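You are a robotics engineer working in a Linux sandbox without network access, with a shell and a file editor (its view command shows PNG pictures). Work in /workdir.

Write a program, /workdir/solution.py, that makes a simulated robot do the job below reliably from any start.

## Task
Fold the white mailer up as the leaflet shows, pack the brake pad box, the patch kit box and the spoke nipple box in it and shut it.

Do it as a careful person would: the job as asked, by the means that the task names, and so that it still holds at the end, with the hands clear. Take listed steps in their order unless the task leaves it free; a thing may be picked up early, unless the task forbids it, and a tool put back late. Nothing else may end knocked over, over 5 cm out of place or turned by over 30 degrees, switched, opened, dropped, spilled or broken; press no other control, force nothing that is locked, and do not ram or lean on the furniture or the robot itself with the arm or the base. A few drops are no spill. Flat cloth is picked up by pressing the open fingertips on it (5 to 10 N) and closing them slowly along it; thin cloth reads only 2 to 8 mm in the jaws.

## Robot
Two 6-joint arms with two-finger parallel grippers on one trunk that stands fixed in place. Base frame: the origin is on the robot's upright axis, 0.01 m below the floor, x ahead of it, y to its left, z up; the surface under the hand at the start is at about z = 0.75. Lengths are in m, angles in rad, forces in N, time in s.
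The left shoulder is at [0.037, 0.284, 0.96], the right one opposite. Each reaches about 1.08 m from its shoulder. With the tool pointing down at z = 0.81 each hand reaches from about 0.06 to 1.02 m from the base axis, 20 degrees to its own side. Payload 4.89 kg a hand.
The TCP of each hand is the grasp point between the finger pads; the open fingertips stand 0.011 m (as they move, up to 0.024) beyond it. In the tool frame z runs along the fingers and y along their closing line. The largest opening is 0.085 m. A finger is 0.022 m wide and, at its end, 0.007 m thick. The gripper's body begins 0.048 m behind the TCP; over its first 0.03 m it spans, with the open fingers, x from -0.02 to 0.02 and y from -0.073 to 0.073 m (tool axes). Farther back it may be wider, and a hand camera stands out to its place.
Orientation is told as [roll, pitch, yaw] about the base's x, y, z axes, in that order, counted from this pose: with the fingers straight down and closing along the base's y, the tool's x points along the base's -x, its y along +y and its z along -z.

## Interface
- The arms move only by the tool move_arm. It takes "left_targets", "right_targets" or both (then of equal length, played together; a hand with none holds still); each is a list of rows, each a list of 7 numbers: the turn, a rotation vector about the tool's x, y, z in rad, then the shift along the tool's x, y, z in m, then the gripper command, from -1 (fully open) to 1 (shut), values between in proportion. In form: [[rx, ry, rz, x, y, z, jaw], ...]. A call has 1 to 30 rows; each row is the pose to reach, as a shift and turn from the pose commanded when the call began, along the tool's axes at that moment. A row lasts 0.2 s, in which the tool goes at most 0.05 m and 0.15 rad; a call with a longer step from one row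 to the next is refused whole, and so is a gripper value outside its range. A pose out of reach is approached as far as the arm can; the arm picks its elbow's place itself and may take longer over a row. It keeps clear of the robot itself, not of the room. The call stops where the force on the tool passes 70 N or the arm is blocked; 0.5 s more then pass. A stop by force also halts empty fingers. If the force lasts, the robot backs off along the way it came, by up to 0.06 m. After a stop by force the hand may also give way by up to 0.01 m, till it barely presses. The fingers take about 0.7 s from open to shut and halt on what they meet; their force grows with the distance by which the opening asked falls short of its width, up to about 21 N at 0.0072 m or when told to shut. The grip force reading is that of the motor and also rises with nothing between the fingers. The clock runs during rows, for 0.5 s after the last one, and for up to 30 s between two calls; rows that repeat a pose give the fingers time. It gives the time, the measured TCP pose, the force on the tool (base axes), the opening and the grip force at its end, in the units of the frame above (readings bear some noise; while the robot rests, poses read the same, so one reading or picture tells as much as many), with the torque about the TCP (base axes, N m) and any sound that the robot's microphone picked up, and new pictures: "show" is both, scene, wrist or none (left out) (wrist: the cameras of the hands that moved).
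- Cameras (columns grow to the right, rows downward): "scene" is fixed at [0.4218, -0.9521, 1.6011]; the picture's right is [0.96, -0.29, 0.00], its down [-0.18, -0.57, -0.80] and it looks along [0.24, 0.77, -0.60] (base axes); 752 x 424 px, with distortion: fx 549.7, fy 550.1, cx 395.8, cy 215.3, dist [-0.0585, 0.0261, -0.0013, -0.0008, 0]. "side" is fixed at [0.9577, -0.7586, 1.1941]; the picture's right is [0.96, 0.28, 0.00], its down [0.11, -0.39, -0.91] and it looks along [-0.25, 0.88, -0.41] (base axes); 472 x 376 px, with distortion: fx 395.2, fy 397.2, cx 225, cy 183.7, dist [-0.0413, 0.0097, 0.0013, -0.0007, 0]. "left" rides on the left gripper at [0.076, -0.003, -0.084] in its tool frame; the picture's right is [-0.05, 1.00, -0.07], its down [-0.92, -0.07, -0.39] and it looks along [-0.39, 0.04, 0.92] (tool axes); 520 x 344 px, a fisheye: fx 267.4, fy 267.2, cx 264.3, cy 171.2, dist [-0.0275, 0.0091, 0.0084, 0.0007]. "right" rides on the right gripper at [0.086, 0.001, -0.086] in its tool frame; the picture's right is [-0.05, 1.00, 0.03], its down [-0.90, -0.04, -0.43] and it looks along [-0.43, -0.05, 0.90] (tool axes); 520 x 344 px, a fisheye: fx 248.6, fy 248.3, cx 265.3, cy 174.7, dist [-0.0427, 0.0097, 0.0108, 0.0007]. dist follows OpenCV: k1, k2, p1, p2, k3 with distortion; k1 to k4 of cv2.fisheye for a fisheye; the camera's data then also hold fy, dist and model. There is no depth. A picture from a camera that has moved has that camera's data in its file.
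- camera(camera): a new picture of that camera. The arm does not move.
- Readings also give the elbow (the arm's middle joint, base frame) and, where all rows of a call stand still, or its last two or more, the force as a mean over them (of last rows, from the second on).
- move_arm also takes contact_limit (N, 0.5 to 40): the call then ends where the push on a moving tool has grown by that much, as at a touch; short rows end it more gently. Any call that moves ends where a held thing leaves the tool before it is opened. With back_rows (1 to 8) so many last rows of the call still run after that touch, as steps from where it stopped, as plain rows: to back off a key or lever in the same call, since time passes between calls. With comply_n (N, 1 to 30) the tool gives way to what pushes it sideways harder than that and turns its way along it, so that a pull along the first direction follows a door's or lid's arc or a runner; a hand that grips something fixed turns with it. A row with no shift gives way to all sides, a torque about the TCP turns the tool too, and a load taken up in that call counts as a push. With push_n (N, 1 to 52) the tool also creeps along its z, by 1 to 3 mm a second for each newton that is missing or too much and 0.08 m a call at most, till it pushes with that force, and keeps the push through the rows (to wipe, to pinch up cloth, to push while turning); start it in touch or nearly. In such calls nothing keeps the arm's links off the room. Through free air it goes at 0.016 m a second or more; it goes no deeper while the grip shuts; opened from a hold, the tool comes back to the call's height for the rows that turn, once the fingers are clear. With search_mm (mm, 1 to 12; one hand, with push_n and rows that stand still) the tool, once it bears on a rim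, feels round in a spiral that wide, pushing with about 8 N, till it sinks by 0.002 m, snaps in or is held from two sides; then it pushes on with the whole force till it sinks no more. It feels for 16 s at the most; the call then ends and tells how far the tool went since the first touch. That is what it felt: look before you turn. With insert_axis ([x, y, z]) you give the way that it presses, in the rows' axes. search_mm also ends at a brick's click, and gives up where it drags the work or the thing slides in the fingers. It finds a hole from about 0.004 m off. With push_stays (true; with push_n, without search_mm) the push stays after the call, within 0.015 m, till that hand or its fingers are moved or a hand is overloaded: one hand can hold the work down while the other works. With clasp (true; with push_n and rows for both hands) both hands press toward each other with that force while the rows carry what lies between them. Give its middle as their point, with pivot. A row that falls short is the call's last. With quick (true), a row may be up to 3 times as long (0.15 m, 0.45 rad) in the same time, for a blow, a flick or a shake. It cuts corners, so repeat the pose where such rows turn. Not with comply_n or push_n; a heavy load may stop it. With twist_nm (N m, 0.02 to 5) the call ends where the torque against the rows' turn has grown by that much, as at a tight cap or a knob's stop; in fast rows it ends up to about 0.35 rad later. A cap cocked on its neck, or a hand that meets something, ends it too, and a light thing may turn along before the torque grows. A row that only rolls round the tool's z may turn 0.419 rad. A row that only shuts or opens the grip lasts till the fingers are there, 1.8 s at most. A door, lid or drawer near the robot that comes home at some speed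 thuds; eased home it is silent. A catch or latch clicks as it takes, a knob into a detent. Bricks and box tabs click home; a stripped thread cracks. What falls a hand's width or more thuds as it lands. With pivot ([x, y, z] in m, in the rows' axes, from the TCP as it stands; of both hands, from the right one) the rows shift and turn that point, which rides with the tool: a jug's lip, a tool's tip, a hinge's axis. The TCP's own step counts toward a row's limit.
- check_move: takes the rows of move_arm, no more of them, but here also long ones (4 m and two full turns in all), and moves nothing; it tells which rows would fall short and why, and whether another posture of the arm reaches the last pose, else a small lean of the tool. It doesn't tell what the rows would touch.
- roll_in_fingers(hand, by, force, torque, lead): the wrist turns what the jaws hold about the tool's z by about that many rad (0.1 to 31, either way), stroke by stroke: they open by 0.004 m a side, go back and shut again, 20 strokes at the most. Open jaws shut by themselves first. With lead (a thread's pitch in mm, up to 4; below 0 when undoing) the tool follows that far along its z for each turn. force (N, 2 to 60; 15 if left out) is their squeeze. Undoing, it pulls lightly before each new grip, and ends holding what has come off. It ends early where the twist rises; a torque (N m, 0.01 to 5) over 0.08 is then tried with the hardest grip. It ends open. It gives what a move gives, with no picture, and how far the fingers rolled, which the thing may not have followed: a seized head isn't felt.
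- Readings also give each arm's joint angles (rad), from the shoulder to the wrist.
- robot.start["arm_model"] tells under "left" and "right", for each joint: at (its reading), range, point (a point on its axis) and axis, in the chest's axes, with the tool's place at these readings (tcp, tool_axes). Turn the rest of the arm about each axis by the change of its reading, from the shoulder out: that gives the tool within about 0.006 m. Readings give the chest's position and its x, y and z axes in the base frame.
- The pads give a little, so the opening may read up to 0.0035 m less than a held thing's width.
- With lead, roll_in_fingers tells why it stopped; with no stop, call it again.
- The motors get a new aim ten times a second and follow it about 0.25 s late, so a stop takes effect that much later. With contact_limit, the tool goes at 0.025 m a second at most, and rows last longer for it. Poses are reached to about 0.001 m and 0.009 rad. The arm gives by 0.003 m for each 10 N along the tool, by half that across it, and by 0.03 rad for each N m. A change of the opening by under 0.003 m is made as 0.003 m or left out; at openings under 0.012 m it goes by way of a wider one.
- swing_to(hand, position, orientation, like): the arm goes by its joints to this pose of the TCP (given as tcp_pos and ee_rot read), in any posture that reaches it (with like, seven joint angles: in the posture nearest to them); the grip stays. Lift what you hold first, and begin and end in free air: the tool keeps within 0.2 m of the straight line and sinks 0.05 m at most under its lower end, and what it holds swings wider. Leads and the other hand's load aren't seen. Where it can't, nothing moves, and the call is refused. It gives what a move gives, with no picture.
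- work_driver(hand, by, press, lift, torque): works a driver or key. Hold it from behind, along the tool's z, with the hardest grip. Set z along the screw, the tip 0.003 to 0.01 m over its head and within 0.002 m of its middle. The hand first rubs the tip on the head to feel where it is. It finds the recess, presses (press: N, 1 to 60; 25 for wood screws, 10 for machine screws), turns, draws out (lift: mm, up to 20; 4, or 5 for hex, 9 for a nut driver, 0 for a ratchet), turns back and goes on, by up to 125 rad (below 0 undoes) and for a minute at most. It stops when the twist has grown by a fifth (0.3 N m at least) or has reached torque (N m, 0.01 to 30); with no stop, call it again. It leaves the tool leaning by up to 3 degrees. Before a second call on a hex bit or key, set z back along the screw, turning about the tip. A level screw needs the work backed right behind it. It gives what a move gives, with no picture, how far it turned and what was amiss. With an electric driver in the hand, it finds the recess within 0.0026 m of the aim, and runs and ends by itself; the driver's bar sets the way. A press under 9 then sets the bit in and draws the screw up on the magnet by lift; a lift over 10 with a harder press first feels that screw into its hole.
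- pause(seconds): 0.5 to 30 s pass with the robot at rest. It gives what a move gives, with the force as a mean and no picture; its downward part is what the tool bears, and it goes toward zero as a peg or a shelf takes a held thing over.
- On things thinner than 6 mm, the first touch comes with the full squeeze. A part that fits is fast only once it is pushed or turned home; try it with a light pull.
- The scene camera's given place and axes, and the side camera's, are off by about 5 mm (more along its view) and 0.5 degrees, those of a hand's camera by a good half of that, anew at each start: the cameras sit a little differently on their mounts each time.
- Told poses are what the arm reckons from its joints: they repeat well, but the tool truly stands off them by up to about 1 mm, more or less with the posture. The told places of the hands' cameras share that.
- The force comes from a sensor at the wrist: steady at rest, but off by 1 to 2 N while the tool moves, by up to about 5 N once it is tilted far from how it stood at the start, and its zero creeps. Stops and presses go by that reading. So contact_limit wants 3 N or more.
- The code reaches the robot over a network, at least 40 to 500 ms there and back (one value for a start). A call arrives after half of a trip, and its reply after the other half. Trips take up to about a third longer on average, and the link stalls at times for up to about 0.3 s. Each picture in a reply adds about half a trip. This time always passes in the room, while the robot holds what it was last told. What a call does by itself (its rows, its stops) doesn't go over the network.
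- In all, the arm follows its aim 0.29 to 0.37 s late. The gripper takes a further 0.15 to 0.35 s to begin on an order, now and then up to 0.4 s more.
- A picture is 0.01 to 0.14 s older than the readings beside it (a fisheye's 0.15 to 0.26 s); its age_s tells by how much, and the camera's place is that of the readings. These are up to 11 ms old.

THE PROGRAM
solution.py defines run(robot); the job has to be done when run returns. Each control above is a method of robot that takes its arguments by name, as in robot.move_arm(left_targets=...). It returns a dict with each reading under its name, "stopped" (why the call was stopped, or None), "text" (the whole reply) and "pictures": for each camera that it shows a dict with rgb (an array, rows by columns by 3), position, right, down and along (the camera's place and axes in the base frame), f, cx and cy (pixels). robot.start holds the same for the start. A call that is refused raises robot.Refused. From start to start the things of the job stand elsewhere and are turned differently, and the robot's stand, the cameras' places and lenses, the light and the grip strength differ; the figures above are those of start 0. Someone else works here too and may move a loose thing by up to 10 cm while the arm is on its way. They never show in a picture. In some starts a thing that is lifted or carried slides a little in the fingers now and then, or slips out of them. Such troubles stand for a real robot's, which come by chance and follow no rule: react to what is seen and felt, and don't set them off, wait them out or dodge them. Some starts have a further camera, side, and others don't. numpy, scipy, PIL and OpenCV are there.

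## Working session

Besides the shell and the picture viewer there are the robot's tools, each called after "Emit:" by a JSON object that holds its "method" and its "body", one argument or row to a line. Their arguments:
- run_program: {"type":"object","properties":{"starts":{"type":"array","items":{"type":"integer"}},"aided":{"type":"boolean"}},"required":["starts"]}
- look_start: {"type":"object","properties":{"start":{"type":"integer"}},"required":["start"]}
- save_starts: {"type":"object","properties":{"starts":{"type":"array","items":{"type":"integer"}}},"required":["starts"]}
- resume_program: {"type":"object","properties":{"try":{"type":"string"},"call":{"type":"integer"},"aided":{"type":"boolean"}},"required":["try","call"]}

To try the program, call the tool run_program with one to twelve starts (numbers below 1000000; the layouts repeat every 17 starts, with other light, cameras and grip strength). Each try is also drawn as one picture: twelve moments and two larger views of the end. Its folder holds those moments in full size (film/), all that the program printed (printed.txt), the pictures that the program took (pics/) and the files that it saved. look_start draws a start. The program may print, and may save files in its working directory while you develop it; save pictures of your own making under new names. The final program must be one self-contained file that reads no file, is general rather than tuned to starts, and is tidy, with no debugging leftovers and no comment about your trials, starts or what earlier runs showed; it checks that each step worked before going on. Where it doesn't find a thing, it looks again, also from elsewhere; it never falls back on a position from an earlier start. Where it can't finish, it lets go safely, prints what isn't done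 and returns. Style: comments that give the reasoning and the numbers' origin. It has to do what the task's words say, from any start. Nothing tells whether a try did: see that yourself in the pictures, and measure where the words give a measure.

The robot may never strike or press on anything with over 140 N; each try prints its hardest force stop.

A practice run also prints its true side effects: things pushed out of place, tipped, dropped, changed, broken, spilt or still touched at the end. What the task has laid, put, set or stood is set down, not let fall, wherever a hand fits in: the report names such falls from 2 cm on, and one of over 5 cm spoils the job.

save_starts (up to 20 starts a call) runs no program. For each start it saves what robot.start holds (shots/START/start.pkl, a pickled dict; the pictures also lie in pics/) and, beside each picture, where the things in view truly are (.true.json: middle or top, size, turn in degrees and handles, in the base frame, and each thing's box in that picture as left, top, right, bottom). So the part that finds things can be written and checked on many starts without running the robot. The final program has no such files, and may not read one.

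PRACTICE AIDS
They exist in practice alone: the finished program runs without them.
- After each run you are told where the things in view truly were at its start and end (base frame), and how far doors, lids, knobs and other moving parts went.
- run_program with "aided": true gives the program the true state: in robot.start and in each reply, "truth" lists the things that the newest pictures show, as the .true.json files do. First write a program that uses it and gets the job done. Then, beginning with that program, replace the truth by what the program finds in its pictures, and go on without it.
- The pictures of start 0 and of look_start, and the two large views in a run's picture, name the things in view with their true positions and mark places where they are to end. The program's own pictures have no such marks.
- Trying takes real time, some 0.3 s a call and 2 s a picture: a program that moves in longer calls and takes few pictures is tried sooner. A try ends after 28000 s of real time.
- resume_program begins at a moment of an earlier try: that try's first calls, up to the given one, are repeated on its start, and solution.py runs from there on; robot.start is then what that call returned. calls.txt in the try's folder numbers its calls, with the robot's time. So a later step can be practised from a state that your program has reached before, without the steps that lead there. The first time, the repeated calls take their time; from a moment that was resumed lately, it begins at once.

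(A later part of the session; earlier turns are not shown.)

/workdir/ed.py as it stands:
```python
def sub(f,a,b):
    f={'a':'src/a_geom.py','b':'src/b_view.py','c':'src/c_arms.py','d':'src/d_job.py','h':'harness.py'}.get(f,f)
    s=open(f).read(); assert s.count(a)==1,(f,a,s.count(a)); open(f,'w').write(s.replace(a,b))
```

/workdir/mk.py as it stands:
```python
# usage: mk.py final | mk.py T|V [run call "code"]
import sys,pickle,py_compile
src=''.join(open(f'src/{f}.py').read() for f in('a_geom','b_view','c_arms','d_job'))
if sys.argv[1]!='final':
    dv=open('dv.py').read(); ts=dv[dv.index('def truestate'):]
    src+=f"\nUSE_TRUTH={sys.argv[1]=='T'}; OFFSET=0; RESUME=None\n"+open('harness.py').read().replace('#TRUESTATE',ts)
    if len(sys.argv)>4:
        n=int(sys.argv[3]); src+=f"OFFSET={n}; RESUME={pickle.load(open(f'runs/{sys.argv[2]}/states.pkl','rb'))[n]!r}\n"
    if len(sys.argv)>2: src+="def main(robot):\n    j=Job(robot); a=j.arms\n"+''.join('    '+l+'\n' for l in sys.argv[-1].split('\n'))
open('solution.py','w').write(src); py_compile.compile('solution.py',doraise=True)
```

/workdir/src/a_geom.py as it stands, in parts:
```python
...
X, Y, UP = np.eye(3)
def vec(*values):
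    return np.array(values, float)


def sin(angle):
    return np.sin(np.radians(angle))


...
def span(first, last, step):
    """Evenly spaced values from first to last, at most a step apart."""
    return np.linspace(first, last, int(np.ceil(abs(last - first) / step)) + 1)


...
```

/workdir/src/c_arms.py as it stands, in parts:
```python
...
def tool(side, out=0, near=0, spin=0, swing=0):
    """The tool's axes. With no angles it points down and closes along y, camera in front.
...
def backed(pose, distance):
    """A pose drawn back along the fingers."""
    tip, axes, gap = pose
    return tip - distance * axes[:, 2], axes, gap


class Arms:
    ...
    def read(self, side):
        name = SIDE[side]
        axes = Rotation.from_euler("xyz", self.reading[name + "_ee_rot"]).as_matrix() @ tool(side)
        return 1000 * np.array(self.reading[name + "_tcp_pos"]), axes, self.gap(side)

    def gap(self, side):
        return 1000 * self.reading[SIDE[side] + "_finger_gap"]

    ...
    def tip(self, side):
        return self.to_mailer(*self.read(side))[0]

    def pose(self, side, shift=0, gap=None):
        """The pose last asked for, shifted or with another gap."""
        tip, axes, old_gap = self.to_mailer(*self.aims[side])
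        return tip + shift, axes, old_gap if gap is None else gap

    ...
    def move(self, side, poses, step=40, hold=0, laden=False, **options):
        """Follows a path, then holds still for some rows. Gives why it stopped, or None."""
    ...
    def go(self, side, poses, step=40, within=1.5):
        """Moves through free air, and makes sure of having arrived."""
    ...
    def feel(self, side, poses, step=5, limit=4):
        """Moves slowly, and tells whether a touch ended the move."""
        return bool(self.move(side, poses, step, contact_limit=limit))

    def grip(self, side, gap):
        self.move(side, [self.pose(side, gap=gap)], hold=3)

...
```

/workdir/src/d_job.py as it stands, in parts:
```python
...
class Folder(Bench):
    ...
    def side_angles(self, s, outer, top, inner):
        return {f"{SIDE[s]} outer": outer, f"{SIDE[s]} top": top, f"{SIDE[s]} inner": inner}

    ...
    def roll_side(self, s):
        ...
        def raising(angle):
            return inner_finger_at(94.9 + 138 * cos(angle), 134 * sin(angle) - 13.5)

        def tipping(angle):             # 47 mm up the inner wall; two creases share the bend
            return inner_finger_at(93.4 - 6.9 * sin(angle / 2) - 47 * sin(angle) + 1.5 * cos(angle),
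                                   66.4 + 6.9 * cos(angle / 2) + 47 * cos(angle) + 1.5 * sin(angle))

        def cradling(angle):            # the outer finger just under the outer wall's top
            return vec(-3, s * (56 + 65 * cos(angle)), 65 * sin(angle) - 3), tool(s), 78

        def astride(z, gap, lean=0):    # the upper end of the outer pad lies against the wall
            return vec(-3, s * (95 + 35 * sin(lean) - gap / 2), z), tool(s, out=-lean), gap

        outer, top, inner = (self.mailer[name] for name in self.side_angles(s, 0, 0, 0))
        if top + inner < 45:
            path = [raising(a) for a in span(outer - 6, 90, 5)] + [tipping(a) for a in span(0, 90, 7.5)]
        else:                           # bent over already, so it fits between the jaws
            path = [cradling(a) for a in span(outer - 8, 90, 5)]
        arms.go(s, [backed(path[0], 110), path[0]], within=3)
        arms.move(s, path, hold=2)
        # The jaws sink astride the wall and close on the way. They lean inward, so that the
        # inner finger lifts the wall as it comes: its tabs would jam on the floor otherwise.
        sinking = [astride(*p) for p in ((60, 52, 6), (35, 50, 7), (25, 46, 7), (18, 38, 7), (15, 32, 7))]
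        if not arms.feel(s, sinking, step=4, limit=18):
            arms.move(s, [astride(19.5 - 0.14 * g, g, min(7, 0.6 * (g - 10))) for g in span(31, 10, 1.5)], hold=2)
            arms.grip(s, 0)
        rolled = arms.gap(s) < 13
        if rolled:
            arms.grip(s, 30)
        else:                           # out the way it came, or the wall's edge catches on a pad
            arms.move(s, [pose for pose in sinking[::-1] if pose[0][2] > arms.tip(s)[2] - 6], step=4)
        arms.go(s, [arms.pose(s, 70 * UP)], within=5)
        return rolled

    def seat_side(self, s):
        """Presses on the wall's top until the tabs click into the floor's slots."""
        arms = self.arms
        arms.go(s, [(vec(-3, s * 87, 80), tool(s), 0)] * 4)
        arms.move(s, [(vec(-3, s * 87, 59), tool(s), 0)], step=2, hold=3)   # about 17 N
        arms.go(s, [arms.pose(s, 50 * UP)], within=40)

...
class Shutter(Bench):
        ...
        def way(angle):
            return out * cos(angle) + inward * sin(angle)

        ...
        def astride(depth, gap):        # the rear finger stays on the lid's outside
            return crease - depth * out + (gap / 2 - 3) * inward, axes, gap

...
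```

```bash
cd /workdir && for r in runs/036_*; do echo $r; grep -h "roll_side" $r/log.txt | sed 's/  */ /g; s/\[ /[/g; s/|[0-9]*\]/]/' | grep -v ":41[01] " | cut -c1-150 | head -16; done | head -130
```

```text
runs/036_start0
[173] roll_side:1005 l[-3.5 245.4 56.9] F[-0.1 1. -0.5] g52.3/0 B=84 
[174] roll_side:1006 l[-2.6 127.5 120.7] F[-0.1 1.6 -0.4] g52.3/0 lbE=89 lO=87 lT=10 lI=4 
[175] roll_side:1007 l[-2.8 74.5 73. ] F[0.2 1.1 1.1] g52.3/0 lO=90 lT=76 lI=12 
[176] roll_side:1011 l[-2.6 82.5 14.9] F[-1.2 -0.7 1.4] g30.0/0 F=88 B=86 lT=97 lI=63 
[177] roll_side:1012 l[-2.2 90.4 18.2] F[0.1 2.1 -0.6] g10.5/1 lT=79 lI=100 
[178] roll_side:1014 l[-2.1 90.8 18.2] F[0.4 1. -0.9] g9.7/21 click, click 
[179] roll_side:1016 l[-2.3 91. 18.2] F[0.2 0.4 -0.5] g30.4/0 B=88 
[180] roll_side:1017 l[-1.9 90.7 88.4] F[-0.1 0.1 -1.1] g30.4/0 
[196] roll_side:1005 r[-3.3 -245.6 57.6] F[-0.2 0.1 0. ] g51.5/0 
[197] roll_side:1006 r[-3.9 -128. 120.1] F[0. -0.5 -0.4] g51.5/0 rO=86 rT=10 rI=4 
[198] roll_side:1007 r[-3.7 -74.7 73.3] F[-0.7 0.4 1.4] g51.9/1 rfE=90 rbE=90 rO=90 rT=75 rI=12 
[199] roll_side:1011 r[-3.4 -82.3 15.2] F[0.3 1.5 0.8] g30.4/1 rT=99 rI=61 
[200] roll_side:1012 r[-3.5 -89.4 16.9] F[-0.5 0.9 -2.3] g10.9/2 rT=69 rI=109 
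[201] roll_side:1014 r[-3.4 -89.7 16.7] F[-0.2 -0.4 -2.1] g9.4/20 rT=71 
[202] roll_side:1016 r[-3.4 -89.6 17.6] F[-0.5 0.4 -0.6] g30.4/0 rT=78 rI=102 
[203] roll_side:1017 r[-3.7 -89.9 87.3] F[-0.2 -0.3 -0.8] g30.4/0 
runs/036_start10
[168] roll_side:1005 l[-3. 243.2 59.5] F[-0.2 -0.4 0.3] g52.1/0 lO=39 
[169] roll_side:1006 l[-3.3 128.8 121.1] F[-0.2 0.4 0. ] g52.1/0 lO=86 lT=8 lI=4 
[170] roll_side:1007 l[-3. 74.6 74.6] F[-0.3 -0.6 2.4] g52.1/0 lbE=90 lO=90 lT=73 lI=12 
[171] roll_side:1011 l[-2.7 82.3 16.8] F[0.1 -3.8 4.2] g30.8/2 lT=99 lI=61 
[172] roll_side:1012 l[-3.1 89.9 18.2] F[-0.7 -4.1 0.6] g9.2/7 lT=70 lI=110 
[173] roll_side:1014 l[-2.8 89.8 18.5] F[-1.1 -3.8 0.4] g9.2/76 
[174] roll_side:1016 l[-2.6 90.6 19.2] F[-0.4 -1. 0.2] g29.7/0 lT=77 lI=102 
[175] roll_side:1017 l[-3.3 90.9 89.1] F[-0.3 -0.8 -0.1] g29.7/0 
[191] roll_side:1005 r[-3.4 -244.3 59.1] F[-0.3 -0.3 0.2] g52.1/0 
[192] roll_side:1006 r[-3.4 -127.9 120.5] F[0.1 -1.5 -0.5] g52.1/0 rO=88 rT=7 rI=4 
[193] roll_side:1007 r[-3. -74.2 73.3] F[-0.3 -1.4 1.3] g52.1/0 rbE=90 rO=90 rT=75 rI=12 
[194] roll_side:1011 r[-3. -81.7 15.1] F[-0.9 1.4 1.8] g30.0/0 rT=99 rI=60 
[195] roll_side:1012 r[-2.8 -90.5 16.8] F[1.1 -3. -1.2] g9.7/4 rT=76 rI=105 
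[196] roll_side:1014 r[-2.8 -90.9 17.5] F[1.5 -2.8 -2.1] g9.2/73 
[197] roll_side:1016 r[-3.3 -89.8 17.1] F[0.1 -0.1 -0.1] g29.7/0 rT=79 rI=100 
[198] roll_side:1017 r[-3.3 -90. 87.8] F[0.2 -0.2 -0.6] g29.7/0 
runs/036_start12
[166] roll_side:1005 l[-2.9 242.6 60.2] F[0.4 -0.2 0.3] g52.4/0 B=85 lO=38 
[167] roll_side:1006 l[-2.9 128.1 120.3] F[0.2 0.7 -0.4] g52.4/0 lbE=89 lO=87 lT=6 lI=4 
[168] roll_side:1007 l[-2.6 74.6 73.8] F[-0.2 0.1 2.2] g52.4/0 lO=90 lT=74 lI=12 
[169] roll_side:1011 l[-2.9 82. 16.1] F[0.5 -1.8 3.7] g30.5/1 lT=97 lI=63 
[170] roll_side:1012 l[-2.9 90.2 18. ] F[0.5 -0.2 0.2] g15.7/2 lT=78 lI=101 
[171] roll_side:1014 l[-3. 89.7 17.8] F[0.3 -1.9 0.2] g9.2/71 B=87 lT=80 click, click 
[172] roll_side:1016 l[-3. 89.8 17.4] F[0.5 0.1 0.2] g29.7/0 lI=99 
[173] roll_side:1017 l[-3. 90.4 87.4] F[0.2 0.3 -0.1] g29.7/0 
[189] roll_side:1005 r[-3. -243.8 59.4] F[0.3 0.3 1.2] g52.1/0 
[190] roll_side:1006 r[-2.5 -127.9 120.8] F[0.5 -0.8 0.6] g52.1/0 rO=88 rT=6 rI=4 
[191] roll_side:1007 r[-2.9 -74.4 73.5] F[0.4 -0.8 2.9] g52.1/0 rbE=90 rO=90 rT=74 rI=12 
[192] roll_side:1011 r[-2.1 -82.3 15.4] F[-1.3 0.8 2.6] g29.7/1 rT=99 rI=60 
[193] roll_side:1012 r[-2.8 -90.2 17.5] F[0.2 -1.7 -0.4] g10.4/3 rT=80 rI=100 click, click 
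[194] roll_side:1014 r[-2.8 -90.5 17.4] F[-0.7 -0.4 1.2] g9.2/68 
[195] roll_side:1016 r[-2.8 -90.6 17.3] F[-0.4 0.9 1.7] g30.0/0 
[196] roll_side:1017 r[-2.7 -90.4 87.1] F[-0.5 0.3 0.1] g30.0/0 
runs/036_start13
[190] roll_side:1005 l[-3.2 243. 60.9] F[0.7 -0.4 -0.1] g52.5/0 B=86 lO=39 
[191] roll_side:1006 l[-3.2 127.5 119.7] F[1. 0.2 -0.1] g52.5/0 lbE=89 lO=88 lT=5 lI=4 
[192] roll_side:1007 l[-3. 73.7 73. ] F[0.5 0.4 1.6] g52.5/0 lO=90 lT=76 lI=12 
[193] roll_side:1011 l[-2.5 81.7 15.6] F[-0.1 -3.3 2.8] g29.9/1 lT=99 lI=60 
[194] roll_side:1012 l[-2.1 89.6 17.5] F[0.8 -0.3 0.2] g14.0/0 lT=79 lI=100 
[195] roll_side:1014 l[-2.1 89.7 17.2] F[0.9 -0.2 0.2] g9.1/45 lT=81 click, click 
[196] roll_side:1016 l[-2. 89.5 16.9] F[0.5 -0.6 -0.1] g29.9/0 B=88 
[197] roll_side:1017 l[-2. 89.6 87.4] F[0.5 -0.4 -0.5] g29.9/0 
[213] roll_side:1005 r[-2.9 -244.5 58.1] F[-0.9 -0.2 -0.1] g52.5/0 
[214] roll_side:1006 r[-3.1 -128.4 120.1] F[-0.8 -0.7 -0.3] g52.5/0 rO=89 rT=5 rI=4 
[215] roll_side:1007 r[-3. -74.2 73.4] F[-0.9 0.7 1.7] g52.5/0 rbE=90 rT=73 rI=13 
[216] roll_side:1011 r[-2.9 -82.1 15.6] F[0.3 1.3 1. ] g29.9/1 rT=99 rI=60 
[217] roll_side:1012 r[-2.7 -90.5 18. ] F[-0.7 0.3 -0.2] g13.5/0 rT=79 rI=100 
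[218] roll_side:1014 r[-2.7 -90.7 17.7] F[-0.6 0.3 -0.4] g9.1/45 click, click 
[219] roll_side:1016 r[-2.8 -90.6 17.4] F[-0.6 0.1 -0.1] g29.9/0 
[220] roll_side:1017 r[-2.6 -90.4 87.9] F[-0.6 0.1 -1. ] g29.9/0 
runs/036_start4
[169] roll_side:1005 l[-2.4 244.9 58.9] F[0.4 -0.4 0.5] g52.0/0 lO=38 
[170] roll_side:1006 l[-3.5 127.2 120.4] F[0.9 0.4 0.3] g52.0/0 B=86 lbE=89 lO=88 lT=7 lI=4 
[171] roll_side:1007 l[-3.3 73.6 73.3] F[0. -0.6 1.8] g52.4/0 lO=90 lT=74 lI=12 
[172] roll_side:1011 l[-3.6 81.7 15.3] F[-0.2 -3.2 0.6] g30.4/2 lT=99 lI=61 
[173] roll_side:1012 l[-3.2 89. 17.8] F[-0.4 -1.3 -0.9] g10.8/5 lfE=90 lT=69 lI=109 
[174] roll_side:1014 l[-3.2 89.2 17.3] F[0.2 -0.9 -1. ] g9.2/45 lT=72 
[175] roll_side:1016 l[-3.4 89.3 18.2] F[-0.1 -0.4 -0.6] g30.1/0 lT=77 lI=102 
[176] roll_side:1017 l[-3.4 89.5 88.2] F[0.5 -0.9 -0.4] g30.1/0 
[192] roll_side:1005 r[-3.1 -247.8 54.2] F[-0.1 -0.7 1. ] g52.4/0 
[193] roll_side:1006 r[-3.1 -127.6 120.6] F[0.2 -1.3 0.8] g52.4/0 rO=90 rT=5 rI=4 
[194] roll_side:1007 r[-2.7 -74.5 73.5] F[0.7 -1.4 2.6] g52.4/0 rbE=90 rT=74 rI=12 
[195] roll_side:1011 r[-2.8 -82. 15.6] F[-0.8 0.9 2.3] g29.5/1 rT=99 rI=58 white=[0 -2 3]0/0 
[196] roll_side:1012 r[-2.4 -89.1 18.8] F[-0.1 -1.6 0.5] g16.0/33 rT=73 rI=100 
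[197] roll_side:1014 r[-2.2 -90.9 17.4] F[0.8 -4.3 -0.9] g9.2/50 rT=77 rI=103 
[198] roll_side:1016 r[-2.4 -89.8 18.2] F[0. -0.9 0.4] g30.1/0 rT=79 rI=100 
[199] roll_side:1017 r[-2.5 -89.9 88.4] F[-0.1 -0.2 0.2] g30.1/0 
runs/036_start6
[190] roll_side:1005 l[-3.4 241.9 61.7] F[0.5 0.5 0.3] g52.4/0 B=84 lO=40 
[191] roll_side:1006 l[-2.9 128.1 120.1] F[0.4 1.3 -0.5] g52.4/0 lO=89 lT=6 lI=4 
[192] roll_side:1007 l[-3.1 74.4 72.4] F[0.2 0.7 1.7] g52.4/0 lbE=90 lT=76 lI=12 
[193] roll_side:1011 l[-3. 82.5 14.8] F[0. -0.8 1.6] g29.5/1 lT=97 lI=63 
[194] roll_side:1012 l[-3.1 90.4 17.2] F[1.1 2. -0.7] g11.2/5 lT=69 lI=109 
[195] roll_side:1014 l[-3.3 90.9 16.8] F[1. 2.7 0. ] g9.3/59 
[196] roll_side:1016 l[-3.4 90. 17.7] F[0.6 0.2 0.1] g29.5/0 lT=76 lI=104 
[197] roll_side:1017 l[-2.8 89.7 87.5] F[0.1 0.2 -0.4] g30.1/0 
[213] roll_side:1005 r[-3.1 -240.1 62.2] F[0.3 -0.4 0.9] g52.4/0 
[214] roll_side:1006 r[-2.7 -127.8 119.6] F[0.8 -0.6 0.2] g52.4/0 rO=87 rT=6 rI=4 
[215] roll_side:1007 r[-2.8 -74.8 72.5] F[0.5 0.4 2.2] g52.4/0 rbE=90 rO=90 rT=75 rI=12 
[216] roll_side:1011 r[-3. -80.9 15.9] F[-0.6 3.7 3.4] g29.5/2 rT=99 rI=60 
[217] roll_side:1012 r[-3.2 -89.3 17.4] F[-0.4 2.4 0.3] g9.9/1 rT=82 rI=98 click, click 
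[218] roll_side:1014 r[-3. -89.6 17.4] F[-1.2 4.4 0. ] g9.3/91 
[219] roll_side:1016 r[-2.6 -90.1 17.2] F[-0.1 0.1 0.1] g29.5/0 
[220] roll_side:1017 r[-2.8 -90.2 87.2] F[0. -0.8 -0.9] g29.5/0 
runs/036_start7
[216] roll_side:1005 l[-2.9 244.2 58.8] F[0.3 0.1 0.4] g52.8/0 B=84 lO=39 
[217] roll_side:1006 l[-3.6 128.1 121.4] F[0.6 0.8 0.3] g52.4/0 lbE=89 lO=89 lT=5 lI=4 
[218] roll_side:1007 l[-3. 74.6 74.1] F[-0.2 0.1 1.4] g52.8/0 lT=74 lI=12 
[219] roll_side:1011 l[-3.1 82. 16.2] F[0.2 -0.6 2. ] g28.8/0 B=86 lT=99 lI=60 
[220] roll_side:1012 l[-2.8 90.2 18. ] F[1. 3.2 -2.5] g9.2/21 lT=72 lI=108 
[221] roll_side:1014 l[-2.8 90.2 18. ] F[1.3 3.1 -2.4] g9.2/20 
[222] roll_side:1016 l[-2.9 89.9 18.8] F[0.3 0.2 -0.3] g30.4/0 lT=77 lI=102 
[223] roll_side:1017 l[-3. 90. 89.1] F[0.5 0.3 -0.5] g30.4/0 
[239] roll_side:1005 r[-3.5 -245.9 57.5] F[-0.1 0.4 0. ] g52.0/0 
[240] roll_side:1006 r[-2.7 -127.7 120.7] F[-1.3 -0.4 -0.5] g52.0/0 rO=87 rT=8 rI=4 
[241] roll_side:1007 r[-2.9 -73.7 73.3] F[-1.4 0.5 1.4] g52.0/1 rbE=90 rO=90 rT=73 rI=12 
[242] roll_side:1011 r[-2.2 -80.2 19.8] F[-0.3 1.3 0.7] g30.0/0 rT=99 rI=57 
[243] roll_side:1012 r[-3. -89.7 17.4] F[-0.5 0.1 -1.1] g10.0/0 rT=69 rI=110 
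[244] roll_side:1014 r[-3. -89.8 17.4] F[-0.4 -0.4 -0.9] g9.2/40 rT=71 
[245] roll_side:1016 r[-3.1 -90. 17.2] F[-0.4 -0. -0.5] g30.0/0 rT=78 rI=101 
[246] roll_side:1017 r[-3.2 -90.1 87.8] F[-0.7 0.2 -1.4] g30.0/0 
runs/036_start9
[167] roll_side:1005 l[-4.1 244.9 57.2] F[-0.1 -0.3 0.8] g52.4/0 lO=37 
[168] roll_side:1006 l[-2.7 127.5 120.8] F[0.3 0.6 0.5] g52.4/0 lbE=89 lO=88 lT=6 lI=4 
[169] roll_side:1007 l[-2.2 74.9 74.1] F[-0.2 -0.5 2.6] g52.4/0 lO=90 lT=74 lI=12 
[170] roll_side:1011 l[-1.9 81.8 16.2] F[0.5 -3. 3.3] g30.0/2 lfE=92 lT=99 lI=60 
[171] roll_side:1012 l[-2.2 86.9 19.6] F[-1.6 -8.1 1.6] g21.6/50 lfE=89 lT=85 lI=82 white=[0 3 5]1/1 
[172] roll_side:1014 l[-2.2 87.6 19.2] F[-1.7 -6.1 3.2] g20.4/56 lT=82 lI=86 
[173] roll_side:1016 l[-1.7 90.4 18.4] F[0. 0. 1.] g52.0/0 white=[1 0 3]1/1 
[174] roll_side:1017 l[-1.9 90.2 88.2] F[0.2 0. 0.2] g52.0/0 
[177] roll_side:1005 l[-4.1 226.7 79.8] F[-0.4 -0.2 0.6] g52.4/0 B=86 lO=51 lT=56 
[178] roll_side:1006 l[-2.4 128. 120.3] F[-0.6 -0.1 0.6] g52.4/0 
```

```bash
cd /workdir && cat > e1.py <<'EOF'
from ed import sub
s=open('src/d_job.py').read()
a=s.index("        def cradling(angle):")
b=s.index("    def seat_side(self, s):")
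new='''        def astride(z, gap):            # the outer finger runs just clear of the wall's top
            lean = LEAN * min(gap - 10, 28) / 28
            return vec(-3, s * (94 - 0.4 * gap + (68 - z) * sin(lean)), z), tool(s, out=-lean), gap

        def cradling(angle):            # astride a wall that leans outward
            hinge, axes = vec(0, s * 93.4, 1.5), tool(s, out=90 - angle)
            return hinge + axes @ tool(s).T @ (astride(60, gap)[0] - hinge), axes, gap

        outer, top, inner = (self.mailer[name] for name in self.side_angles(s, 0, 0, 0))
        if top + inner < 45:
            path = [raising(a) for a in span(outer - 6, 90, 5)] + [tipping(a) for a in span(0, 90, 7.5)]
        else:                           # it has sprung back, and is bent over already
            path = [cradling(a) for a in span(outer - 5, 90, 5)]
        arms.go(s, [backed(path[0], 110), path[0]], within=3)
        arms.move(s, path, hold=2)
        # The jaws sink astride the wall and close on the way. They close low down, for a push
        # from higher up wedges the inner wall's tabs against the floor.
        sinking = [astride(*p) for p in ((60, 52), (35, 51), (25, 48), (16, 44), (10, 40))]
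        for _ in range(3):
            if not arms.feel(s, sinking, step=4, limit=18):
                arms.move(s, [astride(13 - 0.075 * g, g) for g in span(40, 10, 1.5)], hold=2)
                arms.grip(s, 0)
            rolled = arms.gap(s) < 13
            if rolled:
                arms.grip(s, 30)
                break
            # Back the way it came, or the wall's edge catches on a pad.
            arms.move(s, [pose for pose in sinking[::-1] if pose[0][2] > min(arms.tip(s)[2] - 6, 50)], step=4)
        arms.go(s, [arms.pose(s, 80 * UP)], within=5)
        return rolled

'''
open('src/d_job.py','w').write(s[:a]+new+s[b:])
EOF
python3 e1.py && python3 mk.py T 036_start9 166 "global LEAN; LEAN=0
j.close_side(1); j.let_go(-1,35); j.look(-1); j.hold_front(1); j.look(-1); j.close_side(-1)"
```

```text
(no output)
```

Emit:
{"method": "resume_program", "body": {
  "try": "036_start9",
  "call": 166,
  "aided": true
}}

```text
start 9: the program ran to its end; ended at 502 s after 42 calls; force stops 0; side effects: mailer front is still touched; picture: runs/045_start9/film.png
truly, at the start (base frame, m): white mailer middle [0.372, -0.033, 0.742], turned -94.0 degrees; brake pad box middle [0.349, 0.379, 0.749], turned 102.0 degrees; white mailer inside top [0.376, -0.033, 0.744], turned -94.0 degrees; patch kit box middle [0.448, -0.253, 0.749], turned -88.0 degrees; spoke nipple box middle [0.556, -0.275, 0.749], turned -67.0 degrees; white mailer left lid wing middle [0.556, 0.059, 0.742], turned to 0.0 degrees (shut 90.0, open 0.0); white mailer left back ear middle [0.468, 0.075, 0.742], turned to 0.0 degrees (shut 90.0, open 0.0); white mailer left inner wall middle [0.387, 0.164, 0.742], turned to 0.0 degrees (shut 90.0, open 0.0); white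 mailer left wall top middle [0.385, 0.129, 0.742], turned to 0.0 degrees (shut 90.0, open 0.0); orange t-shirt middle [0.665, -0.503, 0.771], its own corners (two of the hem, then the upper outer ends) [[0.586, -0.488, 0.743], [0.656, -0.532, 0.746], [0.659, -0.589, 0.742], [0.603, -0.418, 0.742]], the middle of its top edge [0.765, -0.52, 0.75], 18% lying open; white mailer left outer wall middle [0.382, 0.093, 0.742], turned to -0.0 degrees (shut 90.0, open 0.0); white mailer right lid wing middle [0.54, -0.152, 0.742], turned to 0.0 degrees (shut 90.0, open 0.0); mailer leaflet middle [0.816, 0.109, 0.874], turned -100.0 degrees; white mailer lid middle [0.548, -0.047, 0.742], turned to -0.0 degrees (shut 90.0, open 0.0); white mailer back wall middle [0.461, -0.04, 0.742], turned to -0.0 degrees (shut 90.0, open 0.0); white mailer right back ear middle [0.45, -0.154, 0.742], turned to 0.0 degrees (shut 90.0, open 0.0)
truly, at the end (base frame, m): white mailer middle [0.513, 0.045, 0.745], turned -90.0 degrees; brake pad box middle [0.349, 0.379, 0.749], turned 102.0 degrees; white mailer inside top [0.517, 0.045, 0.746], turned -90.0 degrees; patch kit box middle [0.467, -0.253, 0.749], turned -116.0 degrees; spoke nipple box middle [0.556, -0.275, 0.749], turned -67.0 degrees; white mailer front wall middle [0.457, 0.046, 0.777], turned to 89.8 degrees (shut 90.0, open 0.0); white mailer left wall top middle [0.514, 0.136, 0.807], turned to 93.4 degrees (shut 90.0, open 0.0); white mailer left inner wall middle [0.514, 0.132, 0.775], turned to 85.9 degrees (shut 90.0, open 0.0); white mailer left outer wall middle [0.514, 0.139, 0.775], turned to 89.6 degrees (shut 90.0, open 0.0); white mailer left back ear middle [0.546, 0.135, 0.774], turned to 89.5 degrees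 (shut 90.0, open 0.0); white mailer back wall middle [0.57, 0.045, 0.777], turned to 89.1 degrees (shut 90.0, open 0.0); white mailer right front ear middle [0.481, -0.044, 0.778], turned to 89.5 degrees (shut 90.0, open 0.0); white mailer right inner wall middle [0.513, -0.041, 0.779], turned to 86.2 degrees (shut 90.0, open 0.0); white mailer right wall top middle [0.513, -0.044, 0.812], turned to 93.1 degrees (shut 90.0, open 0.0); white mailer lid middle [0.577, 0.047, 0.864], turned to -5.4 degrees (shut 90.0, open 0.0); white mailer right outer wall middle [0.513, -0.048, 0.78], turned to 89.6 degrees (shut 90.0, open 0.0)
truly, parts that move: white mailer left lid wing turns from 90 (shut) to 0 (open) degrees: 0 at the start, 0 to 1.1 on the way, 1.1 at the end; white mailer left back ear turns from 90 (shut) to 0 (open) degrees: 0 at the start, 0 to 89.8 on the way, 89.5 at the end; white mailer left inner wall turns from 90 (shut) to 0 (open) degrees: 0 at the start, 0 to 107.9 on the way, 85.9 at the end; white mailer left wall top turns from 90 (shut) to 0 (open) degrees: 0 at the start, 0 to 99.1 on the way, 93.4 at the end; white mailer left outer wall turns from 90 (shut) to 0 (open) degrees: -0 at the start, -0 to 90.3 on the way, 89.6 at the end; white mailer right lid wing turns from 90 (shut) to 0 (open) degrees: 0 at the start, 0 to 0.1 on the way, 0.1 at the end; white mailer lid turns from 90 (shut) to 0 (open) degrees: -0 at the start, -5.4 to -0 on the way, -5.4 at the end; white mailer back wall turns from 90 (shut) to 0 (open) degrees: -0 at the start, -0 to 89.1 on the way, 89.1 at the end
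```

```bash
cd /workdir && ./lg 045_start9 0 | head -50
```

```text
[167] roll_side:1017 l[-4.2 245. 57.9] F[0.2 -0.4 1.1] g52.0/0 F=89 B=87 Lid=-4 lfE=94 lO=37 lT=3 rfE=91 rbE=87 rO=39 rT=3 
[168] roll_side:1018 l[-2.4 74.6 72.5] F[-0.3 -0.2 2.4] g52.0/0 lbE=90 lO=90 lT=75 lI=12 
[169] roll_side:1023 l[-2.3 77.9 10.5] F[0.3 -0.8 2.9] g40.0/0 lfE=92 lT=99 lI=54 
[170] roll_side:1024 l[-2.3 87.6 12.8] F[-1.6 -6.2 1.7] g20.0/50 lfE=90 lT=78 lI=92 white=[0 3 5]1/1 
[171] roll_side:1025 l[-2.3 88. 12.9] F[-1.6 -4.9 1.9] g19.2/45 lI=94 
[172] roll_side:1031 l[-2.1 73.4 59.8] F[-0.3 0.1 -0.2] g50.8/0 lO=86 lT=59 lI=54 white=[1 0 4]-0/0 
[173] roll_side:1023 l[-2. 78.1 9.8] F[0.2 -0.2 0.9] g39.3/1 lO=89 lT=78 lI=77 
[174] roll_side:1024 l[-2.3 89.9 11.4] F[0.2 0.3 -0.3] g9.2/3 lT=72 lI=108 
[175] roll_side:1025 l[-2.3 90.1 11.3] F[0.2 0. -0.1] g9.2/59 
[176] roll_side:1028 l[-2.3 90.1 12.2] F[-0.1 -0.6 0.6] g30.0/0 lT=76 lI=103 
[177] roll_side:1032 l[-2.6 90. 91.7] F[0.2 -0.2 0.3] g30.0/0 
[178] seat_side:1038 l[-3. 87. 80.6] F[-0.3 -0.2 1.2] g0.0/50 
[179] seat_side:1039 l[-3.6 86.4 67.3] F[-7. -0.7 21.7] g0.0/49 lT=95 lI=86 click, click 
[180] seat_side:1040 l[-2.7 87.3 108.8] F[-0.2 0.3 0.6] g0.0/50 
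 LOOK 182 roll:1056 1s q0.38 lO=89 lT=89 lI=90 B=87 Lid=-5 d[-0.2 -1.4 0.1] ERR[-0.6 -1.2 -0.4] lfE:96/90 lT:89/94 lI:90/86 rO:41/38 rT:6/3
[183] let_go:766 r[-56.7 -19.7 40. ] F[-0.8 -0.8 2.3] g34.8/0 white=[0 1 2]1/0 
[184] let_go:768 r[-56.9 -45.7 88.6] F[-0.9 -0.5 1.7] g34.8/0 
 LOOK 186 main:1488 0s q0.38 d[-0.5 0.2 0.3] ERR[-0.4 -1.1 -0. ] lfE:96/90 lT:89/94 lI:89/86 rI:-2/1
[187] hold_front:754 l[-57.7 74. 111.5] F[-0. 1. 4.2] g40.4/0 
[188] hold_front:755 l[-56.5 21.8 38.3] F[0.5 1.2 4. ] g40.4/0 
[189] hold_front:756 l[-56.7 21.9 37.9] F[-0. 1. 4.4] g2.9/56 
[190] hold_front:758 l[-55.7 22. 39.4] F[0.4 0.9 3.4] g2.9/57 white=[0 2 4]0/1 
 LOOK 192 main:1488 0s q0.38 d[0.5 2.9 0.3] ERR[-0.1 1.2 0.1] lfE:96/90 lT:88/94 lI:89/86 rI:-2/1
[193] roll_side:1017 r[-2.8 -244.5 58.9] F[0.4 0.4 0.5] g51.6/0 
[194] roll_side:1018 r[-2.7 -75.1 73. ] F[0.3 -1.3 2.1] g51.6/0 rbE=90 rO=90 rT=75 rI=12 
[195] roll_side:1023 r[-2.4 -78.2 10.5] F[-0.2 1.1 2.3] g39.3/1 rT=99 rI=53 
[196] roll_side:1024 r[-2.3 -87.9 13.5] F[-2. 6.9 2.4] g21.6/51 rT=82 rI=86 white=[0 -4 5]0/1 
[197] roll_side:1025 r[-1.9 -88.7 13.8] F[-2.3 4.9 2.9] g20.4/55 rT=80 rI=90 
[198] roll_side:1031 r[-2.8 -75.1 52.5] F[3.1 -2.3 -21. ] g52.4/9 F=91 rfE=89 rO=85 rT=50 rI=84 white=[4 -8 22]-1/8 
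[199] roll_side:1023 r[-1.9 -78. 11.6] F[-2. 0.1 4.6] g39.6/1 rO=90 rT=69 white=[1 -2 5]0/2 
[200] roll_side:1024 r[-2.1 -90. 13. ] F[-1.7 -0.8 2.9] g14.0/28 lT=93 rI=106 
[201] roll_side:1025 r[-2.3 -91.6 11.3] F[0.7 -3.2 -4.4] g9.2/62 rT=76 rI=104 
[202] roll_side:1028 r[-2.5 -89.8 12.7] F[-0.2 0.1 0.1] g30.0/0 rI=102 white=[0 -4 7]0/3 
[203] roll_side:1032 r[-2.7 -90.1 92.8] F[0.2 0. -0.3] g30.0/0 rT=78 
[204] seat_side:1038 r[-3.3 -87.3 80.1] F[0.5 0.1 0.6] g0.0/50 
[205] seat_side:1039 r[-3. -87.1 66.9] F[-7.4 -6.2 21.1] g0.0/50 rT=94 rI=86 white=[0 -2 3]-1/0 click, click 
[206] seat_side:1040 r[-2.7 -86.9 109.2] F[0.4 0.1 -0.2] g0.0/49 white=[0 -3 5]0/1 
[207] park:642 r[-39.1 -200. 189.7] F[0.1 -0.3 1.3] g85.2/0 B=89 
 LOOK 208 roll:1056 1s q0.33 rO=92 rT=86 rI=87 B=87 Lid=-3 d[-0.3 -0.7 0.2] ERR[-0.3 1.1 0.5] F:87/90 Lid:-3/-5 lfE:96/90 lT:87/93 rfE:92/90 rT:86/93
```

```bash
cd /workdir && cat > e1.py <<'EOF'
from ed import sub
sub('d',"lean = LEAN * min(gap - 10, 28) / 28","lean = min(6, 0.35 * (gap - 10))")
EOF
python3 e1.py && python3 mk.py T 036_start9 166 "j.close_side(1); j.let_go(-1,35); j.look(-1); j.hold_front(1); j.look(-1); j.close_side(-1)"
```

```text
(no output)
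```

Emit:
{"method": "resume_program", "body": {
  "try": "036_start9",
  "call": 166,
  "aided": true
}}

```text
start 9: the program ran to its end; ended at 465 s after 34 calls; force stops 0; side effects: mailer front is still touched; picture: runs/046_start9/film.png
truly, at the start (base frame, m): white mailer middle [0.372, -0.033, 0.742], turned -94.0 degrees; brake pad box middle [0.349, 0.379, 0.749], turned 102.0 degrees; white mailer inside top [0.376, -0.033, 0.744], turned -94.0 degrees; patch kit box middle [0.448, -0.253, 0.749], turned -88.0 degrees; spoke nipple box middle [0.556, -0.275, 0.749], turned -67.0 degrees; white mailer left lid wing middle [0.556, 0.059, 0.742], turned to 0.0 degrees (shut 90.0, open 0.0); white mailer left back ear middle [0.468, 0.075, 0.742], turned to 0.0 degrees (shut 90.0, open 0.0); white mailer left inner wall middle [0.387, 0.164, 0.742], turned to 0.0 degrees (shut 90.0, open 0.0); white mailer left wall top middle [0.385, 0.129, 0.742], turned to 0.0 degrees (shut 90.0, open 0.0); orange t-shirt middle [0.665, -0.503, 0.771], its own corners (two of the hem, then the upper outer ends) [[0.586, -0.488, 0.743], [0.656, -0.532, 0.746], [0.659, -0.589, 0.742], [0.603, -0.418, 0.742]], the middle of its top edge [0.765, -0.52, 0.75], 18% lying open; white mailer left outer wall middle [0.382, 0.093, 0.742], turned to -0.0 degrees (shut 90.0, open 0.0); white mailer right lid wing middle [0.54, -0.152, 0.742], turned to 0.0 degrees (shut 90.0, open 0.0); mailer leaflet middle [0.816, 0.109, 0.874], turned -100.0 degrees; white mailer lid middle [0.548, -0.047, 0.742], turned to -0.0 degrees (shut 90.0, open 0.0); white mailer back wall middle [0.461, -0.04, 0.742], turned to -0.0 degrees (shut 90.0, open 0.0);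 white mailer right back ear middle [0.45, -0.154, 0.742], turned to 0.0 degrees (shut 90.0, open 0.0)
truly, at the end (base frame, m): white mailer middle [0.512, 0.045, 0.744], turned -91.0 degrees; brake pad box middle [0.349, 0.379, 0.749], turned 102.0 degrees; white mailer inside top [0.516, 0.045, 0.745], turned -91.0 degrees; patch kit box middle [0.467, -0.253, 0.749], turned -116.0 degrees; spoke nipple box middle [0.556, -0.275, 0.749], turned -67.0 degrees; white mailer front wall middle [0.456, 0.046, 0.776], turned to 89.9 degrees (shut 90.0, open 0.0); white mailer left wall top middle [0.514, 0.135, 0.808], turned to 93.6 degrees (shut 90.0, open 0.0); white mailer left inner wall middle [0.514, 0.131, 0.776], turned to 85.7 degrees (shut 90.0, open 0.0); white mailer left outer wall middle [0.514, 0.139, 0.776], turned to 89.6 degrees (shut 90.0, open 0.0); white mailer left back ear middle [0.546, 0.135, 0.774], turned to 89.5 degrees (shut 90.0, open 0.0); white mailer back wall middle [0.57, 0.044, 0.776], turned to 89.2 degrees (shut 90.0, open 0.0); white mailer right front ear middle [0.48, -0.045, 0.775], turned to 89.5 degrees (shut 90.0, open 0.0); white mailer right inner wall middle [0.511, -0.041, 0.777], turned to 85.8 degrees (shut 90.0, open 0.0); white mailer right wall top middle [0.511, -0.045, 0.809], turned to 93.6 degrees (shut 90.0, open 0.0); white mailer lid middle [0.576, 0.045, 0.863], turned to -5.1 degrees (shut 90.0, open 0.0); white mailer right outer wall middle [0.511, -0.048, 0.777], turned to 89.6 degrees (shut 90.0, open 0.0)
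truly, parts that move: white mailer left lid wing turns from 90 (shut) to 0 (open) degrees: 0 at the start, 0 to 1.1 on the way, 1.1 at the end; white mailer left back ear turns from 90 (shut) to 0 (open) degrees: 0 at the start, 0 to 90 on the way, 89.5 at the end; white mailer left inner wall turns from 90 (shut) to 0 (open) degrees: 0 at the start, 0 to 109.6 on the way, 85.7 at the end; white mailer left wall top turns from 90 (shut) to 0 (open) degrees: 0 at the start, 0 to 98.9 on the way, 93.6 at the end; white mailer left outer wall turns from 90 (shut) to 0 (open) degrees: -0 at the start, -0 to 90.4 on the way, 89.6 at the end; white mailer right lid wing turns from 90 (shut) to 0 (open) degrees: 0 at the start, 0 to 0.1 on the way, 0.1 at the end; white mailer lid turns from 90 (shut) to 0 (open) degrees: -0 at the start, -5.1 to -0 on the way, -5.1 at the end; white mailer back wall turns from 90 (shut) to 0 (open) degrees: -0 at the start, -0 to 89.2 on the way, 89.2 at the end
```

```bash
cd /workdir && ./lg 046_start9 0 | grep -E "roll|seat" | head -50
```

```text
[167] roll_side:1017 l[-4.2 245. 57.9] F[0.2 -0.4 1.1] g52.0/0 F=89 B=87 Lid=-4 lfE=94 lO=37 lT=3 rfE=91 rbE=87 rO=39 rT=3 
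[168] roll_side:1018 l[-2.5 74.7 72.3] F[0.4 0. 2.4] g52.0/0 lbE=90 lO=90 lT=75 lI=12 
[169] roll_side:1023 l[-2.6 84. 10. ] F[0. -1.2 2.6] g40.0/1 lfE=92 lT=99 lI=61 
[170] roll_side:1024 l[-2.4 89.8 11.4] F[-0.7 -1.3 0. ] g10.4/8 lfE=90 lT=69 lI=110 
[171] roll_side:1025 l[-2.4 89.9 11.1] F[-0.2 0.5 -0.3] g9.2/49 lT=71 
[172] roll_side:1028 l[-2.2 89.9 12. ] F[-0.3 -0. 0.7] g30.0/0 lT=75 lI=104 
[173] roll_side:1032 l[-2.4 90.2 91.5] F[-0.5 -0.4 0.3] g30.0/0 
[174] seat_side:1038 l[-2.8 86.8 80.7] F[-0.4 -0.1 0.7] g0.0/49 lT=77 lI=102 
[175] seat_side:1039 l[-3.8 86.3 67.2] F[-7.2 0.5 21.5] g0.0/50 lT=95 lI=86 click, click 
[176] seat_side:1040 l[-3.1 87.2 108.4] F[-0.1 -0.1 0.5] g0.0/49 
 LOOK 178 roll:1056 1s q0.36 lO=89 lT=89 lI=87 B=88 Lid=-5 d[-0.4 -0.8 0.1] ERR[-0.8 -0.5 -0.4] lfE:96/90 lT:89/94 rT:6/3
[189] roll_side:1017 r[-3.8 -243.6 59. ] F[0.1 -0.2 0.2] g52.8/0 
[190] roll_side:1018 r[-2.7 -74.4 73.8] F[0.5 -0.4 1.8] g52.8/0 rbE=90 rO=90 rT=73 rI=12 
[191] roll_side:1023 r[-2.7 -83.8 10.6] F[-0.1 -0.1 1.8] g40.0/0 rT=99 rI=59 
[192] roll_side:1024 r[-2.4 -89.8 12.2] F[0.6 0.6 -0.2] g15.6/1 rT=76 rI=103 
[193] roll_side:1025 r[-2.3 -90.4 12.1] F[0.5 -0.1 0. ] g9.2/55 rT=78 
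[194] roll_side:1028 r[-2.2 -90.1 12.4] F[0.2 0. -0.2] g30.0/0 rI=100 
[195] roll_side:1032 r[-2.1 -90.2 92.1] F[-0.1 -0. -0.3] g30.0/0 rT=80 
[196] seat_side:1038 r[-3.7 -86.9 79.9] F[0.6 0. 0.3] g0.0/50 
[197] seat_side:1039 r[-3.1 -85.9 67.1] F[-3.9 0.1 19.2] g0.0/50 rT=94 rI=86 click, click 
[198] seat_side:1040 r[-3. -86.9 109.1] F[0.3 0.4 -0.2] g0.0/50 
 LOOK 200 roll:1056 1s q0.38 rO=90 rT=89 rI=87 B=89 Lid=-5 d[-0.3 0.1 -0.4] ERR[-0.1 0.3 -0. ] lfE:96/90 lT:89/94 rT:89/94
```

```bash
cd /workdir && cat > e1.py <<'EOF'
from ed import sub
s=open('src/d_job.py').read()
a=s.index("        # The jaws sink astride the wall and close on the way. They close low")
b=s.index("    def seat_side(self, s):")
new='''        # The jaws sink astride the wall and close on the way. They lean inward, so that the
        # inner finger lifts the wall as it comes: its tabs would jam on the floor otherwise.
        for _ in range(3):
            if not arms.feel(s, [astride(*p) for p in ((60, 52), (35, 51), (22, 46), (13, 38))], 4, 18):
                arms.move(s, [astride(15 - 0.05 * g, g) for g in span(38, 10, 1.5)], hold=2)
                arms.grip(s, 0)
            if rolled := arms.gap(s) < 13:
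                arms.grip(s, 30)
                break
            # Up before open, so that the wall's edge can't wedge itself against a pad.
            arms.move(s, [astride(z, g) for z, g in ((22, 30), (35, 42)) if z > arms.tip(s)[2]]
                      + [astride(60, 52)], step=4)
        arms.go(s, [arms.pose(s, 80 * UP)], within=5)
        return rolled

'''
open('src/d_job.py','w').write(s[:a]+new+s[b:])
EOF
python3 e1.py; python3 mk.py T 036_start9 166 "f=a.feel; n=[0]
def g(*p,**k):
    r=f(*p,**k); n[0]+=1; return r or n[0]<=3
a.feel=g
j.close_side(1); j.let_go(-1,35); j.look(-1); j.hold_front(1); j.look(-1)
gg=a.gap; m=[0]
def gap(s):
    if sys._getframe(1).f_code.co_name=='roll_side':
        m[0]+=1
        if m[0]<=3: return 20
    return gg(s)
a.gap=gap
j.close_side(-1)"
```

```text
(no output)
```

Emit:
{"method": "resume_program", "body": {
  "try": "036_start9",
  "call": 166,
  "aided": true
}}

```text
start 9: the program ran to its end; ended at 530 s after 50 calls; force stops 0; side effects: mailer front is still touched; picture: runs/047_start9/film.png
truly, at the start (base frame, m): white mailer middle [0.372, -0.033, 0.742], turned -94.0 degrees; brake pad box middle [0.349, 0.379, 0.749], turned 102.0 degrees; white mailer inside top [0.376, -0.033, 0.744], turned -94.0 degrees; patch kit box middle [0.448, -0.253, 0.749], turned -88.0 degrees; spoke nipple box middle [0.556, -0.275, 0.749], turned -67.0 degrees; white mailer left lid wing middle [0.556, 0.059, 0.742], turned to 0.0 degrees (shut 90.0, open 0.0); white mailer left back ear middle [0.468, 0.075, 0.742], turned to 0.0 degrees (shut 90.0, open 0.0); white mailer left inner wall middle [0.387, 0.164, 0.742], turned to 0.0 degrees (shut 90.0, open 0.0); white mailer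 left wall top middle [0.385, 0.129, 0.742], turned to 0.0 degrees (shut 90.0, open 0.0); orange t-shirt middle [0.665, -0.503, 0.771], its own corners (two of the hem, then the upper outer ends) [[0.586, -0.488, 0.743], [0.656, -0.532, 0.746], [0.659, -0.589, 0.742], [0.603, -0.418, 0.742]], the middle of its top edge [0.765, -0.52, 0.75], 18% lying open; white mailer left outer wall middle [0.382, 0.093, 0.742], turned to -0.0 degrees (shut 90.0, open 0.0); white mailer right lid wing middle [0.54, -0.152, 0.742], turned to 0.0 degrees (shut 90.0, open 0.0); mailer leaflet middle [0.816, 0.109, 0.874], turned -100.0 degrees; white mailer lid middle [0.548, -0.047, 0.742], turned to -0.0 degrees (shut 90.0, open 0.0); white mailer back wall middle [0.461, -0.04, 0.742], turned to -0.0 degrees (shut 90.0, open 0.0); white mailer right back ear middle [0.45, -0.154, 0.742], turned to 0.0 degrees (shut 90.0, open 0.0)
truly, at the end (base frame, m): white mailer middle [0.513, 0.046, 0.743], turned -91.0 degrees; brake pad box middle [0.349, 0.379, 0.749], turned 102.0 degrees; white mailer inside top [0.517, 0.046, 0.745], turned -91.0 degrees; patch kit box middle [0.467, -0.253, 0.749], turned -116.0 degrees; spoke nipple box middle [0.556, -0.275, 0.749], turned -67.0 degrees; white mailer front wall middle [0.457, 0.046, 0.776], turned to 89.8 degrees (shut 90.0, open 0.0); white mailer left wall top middle [0.515, 0.135, 0.809], turned to 93.5 degrees (shut 90.0, open 0.0); white mailer left inner wall middle [0.514, 0.132, 0.777], turned to 85.8 degrees (shut 90.0, open 0.0); white mailer left outer wall middle [0.515, 0.139, 0.777], turned to 89.6 degrees (shut 90.0, open 0.0); white mailer left back ear middle [0.546, 0.135, 0.776], turned to 89.5 degrees (shut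 90.0, open 0.0); white mailer back wall middle [0.57, 0.045, 0.776], turned to 89.1 degrees (shut 90.0, open 0.0); white mailer right front ear middle [0.481, -0.044, 0.774], turned to 89.5 degrees (shut 90.0, open 0.0); white mailer right inner wall middle [0.512, -0.041, 0.777], turned to 99.5 degrees (shut 90.0, open 0.0); white mailer right wall top middle [0.512, -0.045, 0.808], turned to 79.7 degrees (shut 90.0, open 0.0); white mailer lid middle [0.578, 0.044, 0.863], turned to -6.0 degrees (shut 90.0, open 0.0); white mailer right outer wall middle [0.512, -0.048, 0.775], turned to 89.7 degrees (shut 90.0, open 0.0)
truly, parts that move: white mailer left lid wing turns from 90 (shut) to 0 (open) degrees: 0 at the start, 0 to 1.1 on the way, 1.1 at the end; white mailer left back ear turns from 90 (shut) to 0 (open) degrees: 0 at the start, 0 to 89.8 on the way, 89.5 at the end; white mailer left inner wall turns from 90 (shut) to 0 (open) degrees: 0 at the start, 0 to 109.4 on the way, 85.8 at the end; white mailer left wall top turns from 90 (shut) to 0 (open) degrees: 0 at the start, 0 to 99 on the way, 93.5 at the end; white mailer left outer wall turns from 90 (shut) to 0 (open) degrees: -0 at the start, -0 to 90.3 on the way, 89.6 at the end; white mailer right lid wing turns from 90 (shut) to 0 (open) degrees: 0 at the start, 0 to 0.1 on the way, 0.1 at the end; white mailer lid turns from 90 (shut) to 0 (open) degrees: -0 at the start, -6 to -0 on the way, -6 at the end; white mailer back wall turns from 90 (shut) to 0 (open) degrees: -0 at the start, -0 to 89.1 on the way, 89.1 at the end
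```

```bash
cd /workdir && ./lg 047_start9 0 | grep -E "roll|seat" | head -70
```

```text
[167] roll_side:1017 l[-4.1 245. 57.3] F[0. -0.4 1. ] g52.4/0 F=89 B=87 Lid=-4 lfE=94 lO=37 lT=3 rfE=91 rbE=87 rO=39 rT=3 
[168] roll_side:1018 l[-2.7 74.5 73.1] F[0. -0.1 2.4] g52.4/0 lbE=90 lO=90 lT=75 lI=12 
[170] roll_side:1029 l[-2.7 74.2 60.1] F[-0.1 -0.2 -1.1] g50.8/0 lfE=89 lO=86 lT=71 lI=42 
[172] roll_side:1029 l[-3.2 74.5 59.4] F[-0.2 0.3 -0.8] g50.4/1 B=85 lO=86 lT=68 lI=46 
[174] roll_side:1029 l[-3.6 74.2 60.4] F[0.2 0.1 0. ] g52.8/0 lO=85 lT=68 lI=45 
[175] roll_side:1031 l[-3. 74.2 140.6] F[-0.7 -0.6 -0.5] g52.8/0 Lid=-6 lT=56 lI=38 
 LOOK 177 roll:1055 1s q0.35 lO=51 lT=42 lI=48 B=84 Lid=-7 d[0.2 -0.9 0.2] ERR[-0.4 -0.9 -0.1] lfE:96/89 lI:48/38 rO:41/38 rT:6/3 VISIONFAIL
[178] roll_side:1017 l[-3. 121.1 56.7] F[0.5 1.3 5.3] g52.4/0 lO=52 lT=63 lI=40 
[179] roll_side:1018 l[-2.1 73.9 60.3] F[-0.5 0.6 0.2] g52.4/1 lbE=89 lO=85 lT=67 lI=43 
[181] roll_side:1023 l[-2.5 90.3 14.1] F[0.4 0.9 -0.5] g9.2/8 lT=71 lI=109 
[182] roll_side:1024 l[-2.5 90.4 13.8] F[0.4 0.5 0. ] g9.2/8 
[183] roll_side:1026 l[-2.6 90.2 14.3] F[0.3 -0.1 0.8] g29.6/0 lT=74 lI=105 
[184] roll_side:1031 l[-2.9 90.4 94.2] F[0. -0.3 0.2] g29.6/0 
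[185] seat_side:1037 l[-3. 86.8 80.1] F[0. -0.3 1.1] g0.0/50 lT=76 
[186] seat_side:1038 l[-3.6 86.4 67.3] F[-6.7 -0.6 22.2] g0.0/50 lT=95 lI=86 click, click 
[187] seat_side:1039 l[-2.7 86.7 108.8] F[-0.1 -0. 0.2] g0.0/49 
 LOOK 189 roll:1055 1s q0.37 lO=89 lT=92 lI=87 B=87 Lid=-6 d[-0.9 -0.7 -0.1] ERR[-0.7 -0.6 -0.2] 
[200] roll_side:1017 r[-1.9 -243.6 58.7] F[0.2 -0.3 0.7] g52.0/0 
[201] roll_side:1018 r[-3. -74.7 72.3] F[0.1 -0.2 2. ] g52.0/1 rbE=90 rO=90 rT=76 rI=12 
[203] roll_side:1023 r[-3.5 -89.7 14.3] F[-0.9 3.9 2.9] g10.8/4 rT=69 rI=109 
[204] roll_side:1024 r[-3.8 -90.2 14. ] F[-1.2 2.3 3.5] g9.2/42 rT=71 
[205] roll_side:1029 r[-2.9 -74.5 59.1] F[0.2 0. -0.9] g51.2/0 rT=76 rI=104 
[207] roll_side:1023 r[-3.7 -90.5 13.4] F[0.4 1.3 -0.1] g10.0/0 rT=79 
[208] roll_side:1024 r[-3.6 -90.2 13.4] F[0.3 2.2 0.2] g9.2/62 
[209] roll_side:1029 r[-3.4 -74.2 59.2] F[0.1 0.1 -0.4] g53.2/0 
[211] roll_side:1023 r[-3.2 -90.4 13.7] F[0.1 1.2 0.4] g9.6/1 click, click 
[212] roll_side:1024 r[-3.2 -90.1 13.8] F[0.1 0.7 0.6] g9.2/62 
[213] roll_side:1029 r[-3.2 -73.9 59.4] F[0.4 0. -0.4] g53.2/0 
[214] roll_side:1031 r[-3.1 -74.1 139.4] F[0.4 -0.3 -0.1] g53.2/0 
 LOOK 216 roll:1055 1s q0.36 rO=89 rT=86 rI=90 B=88 Lid=-5 d[-0.9 0.3 -0.3] ERR[-0.9 -0.4 -0.4] lbE:86/90 rT:86/80 rI:90/100
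```

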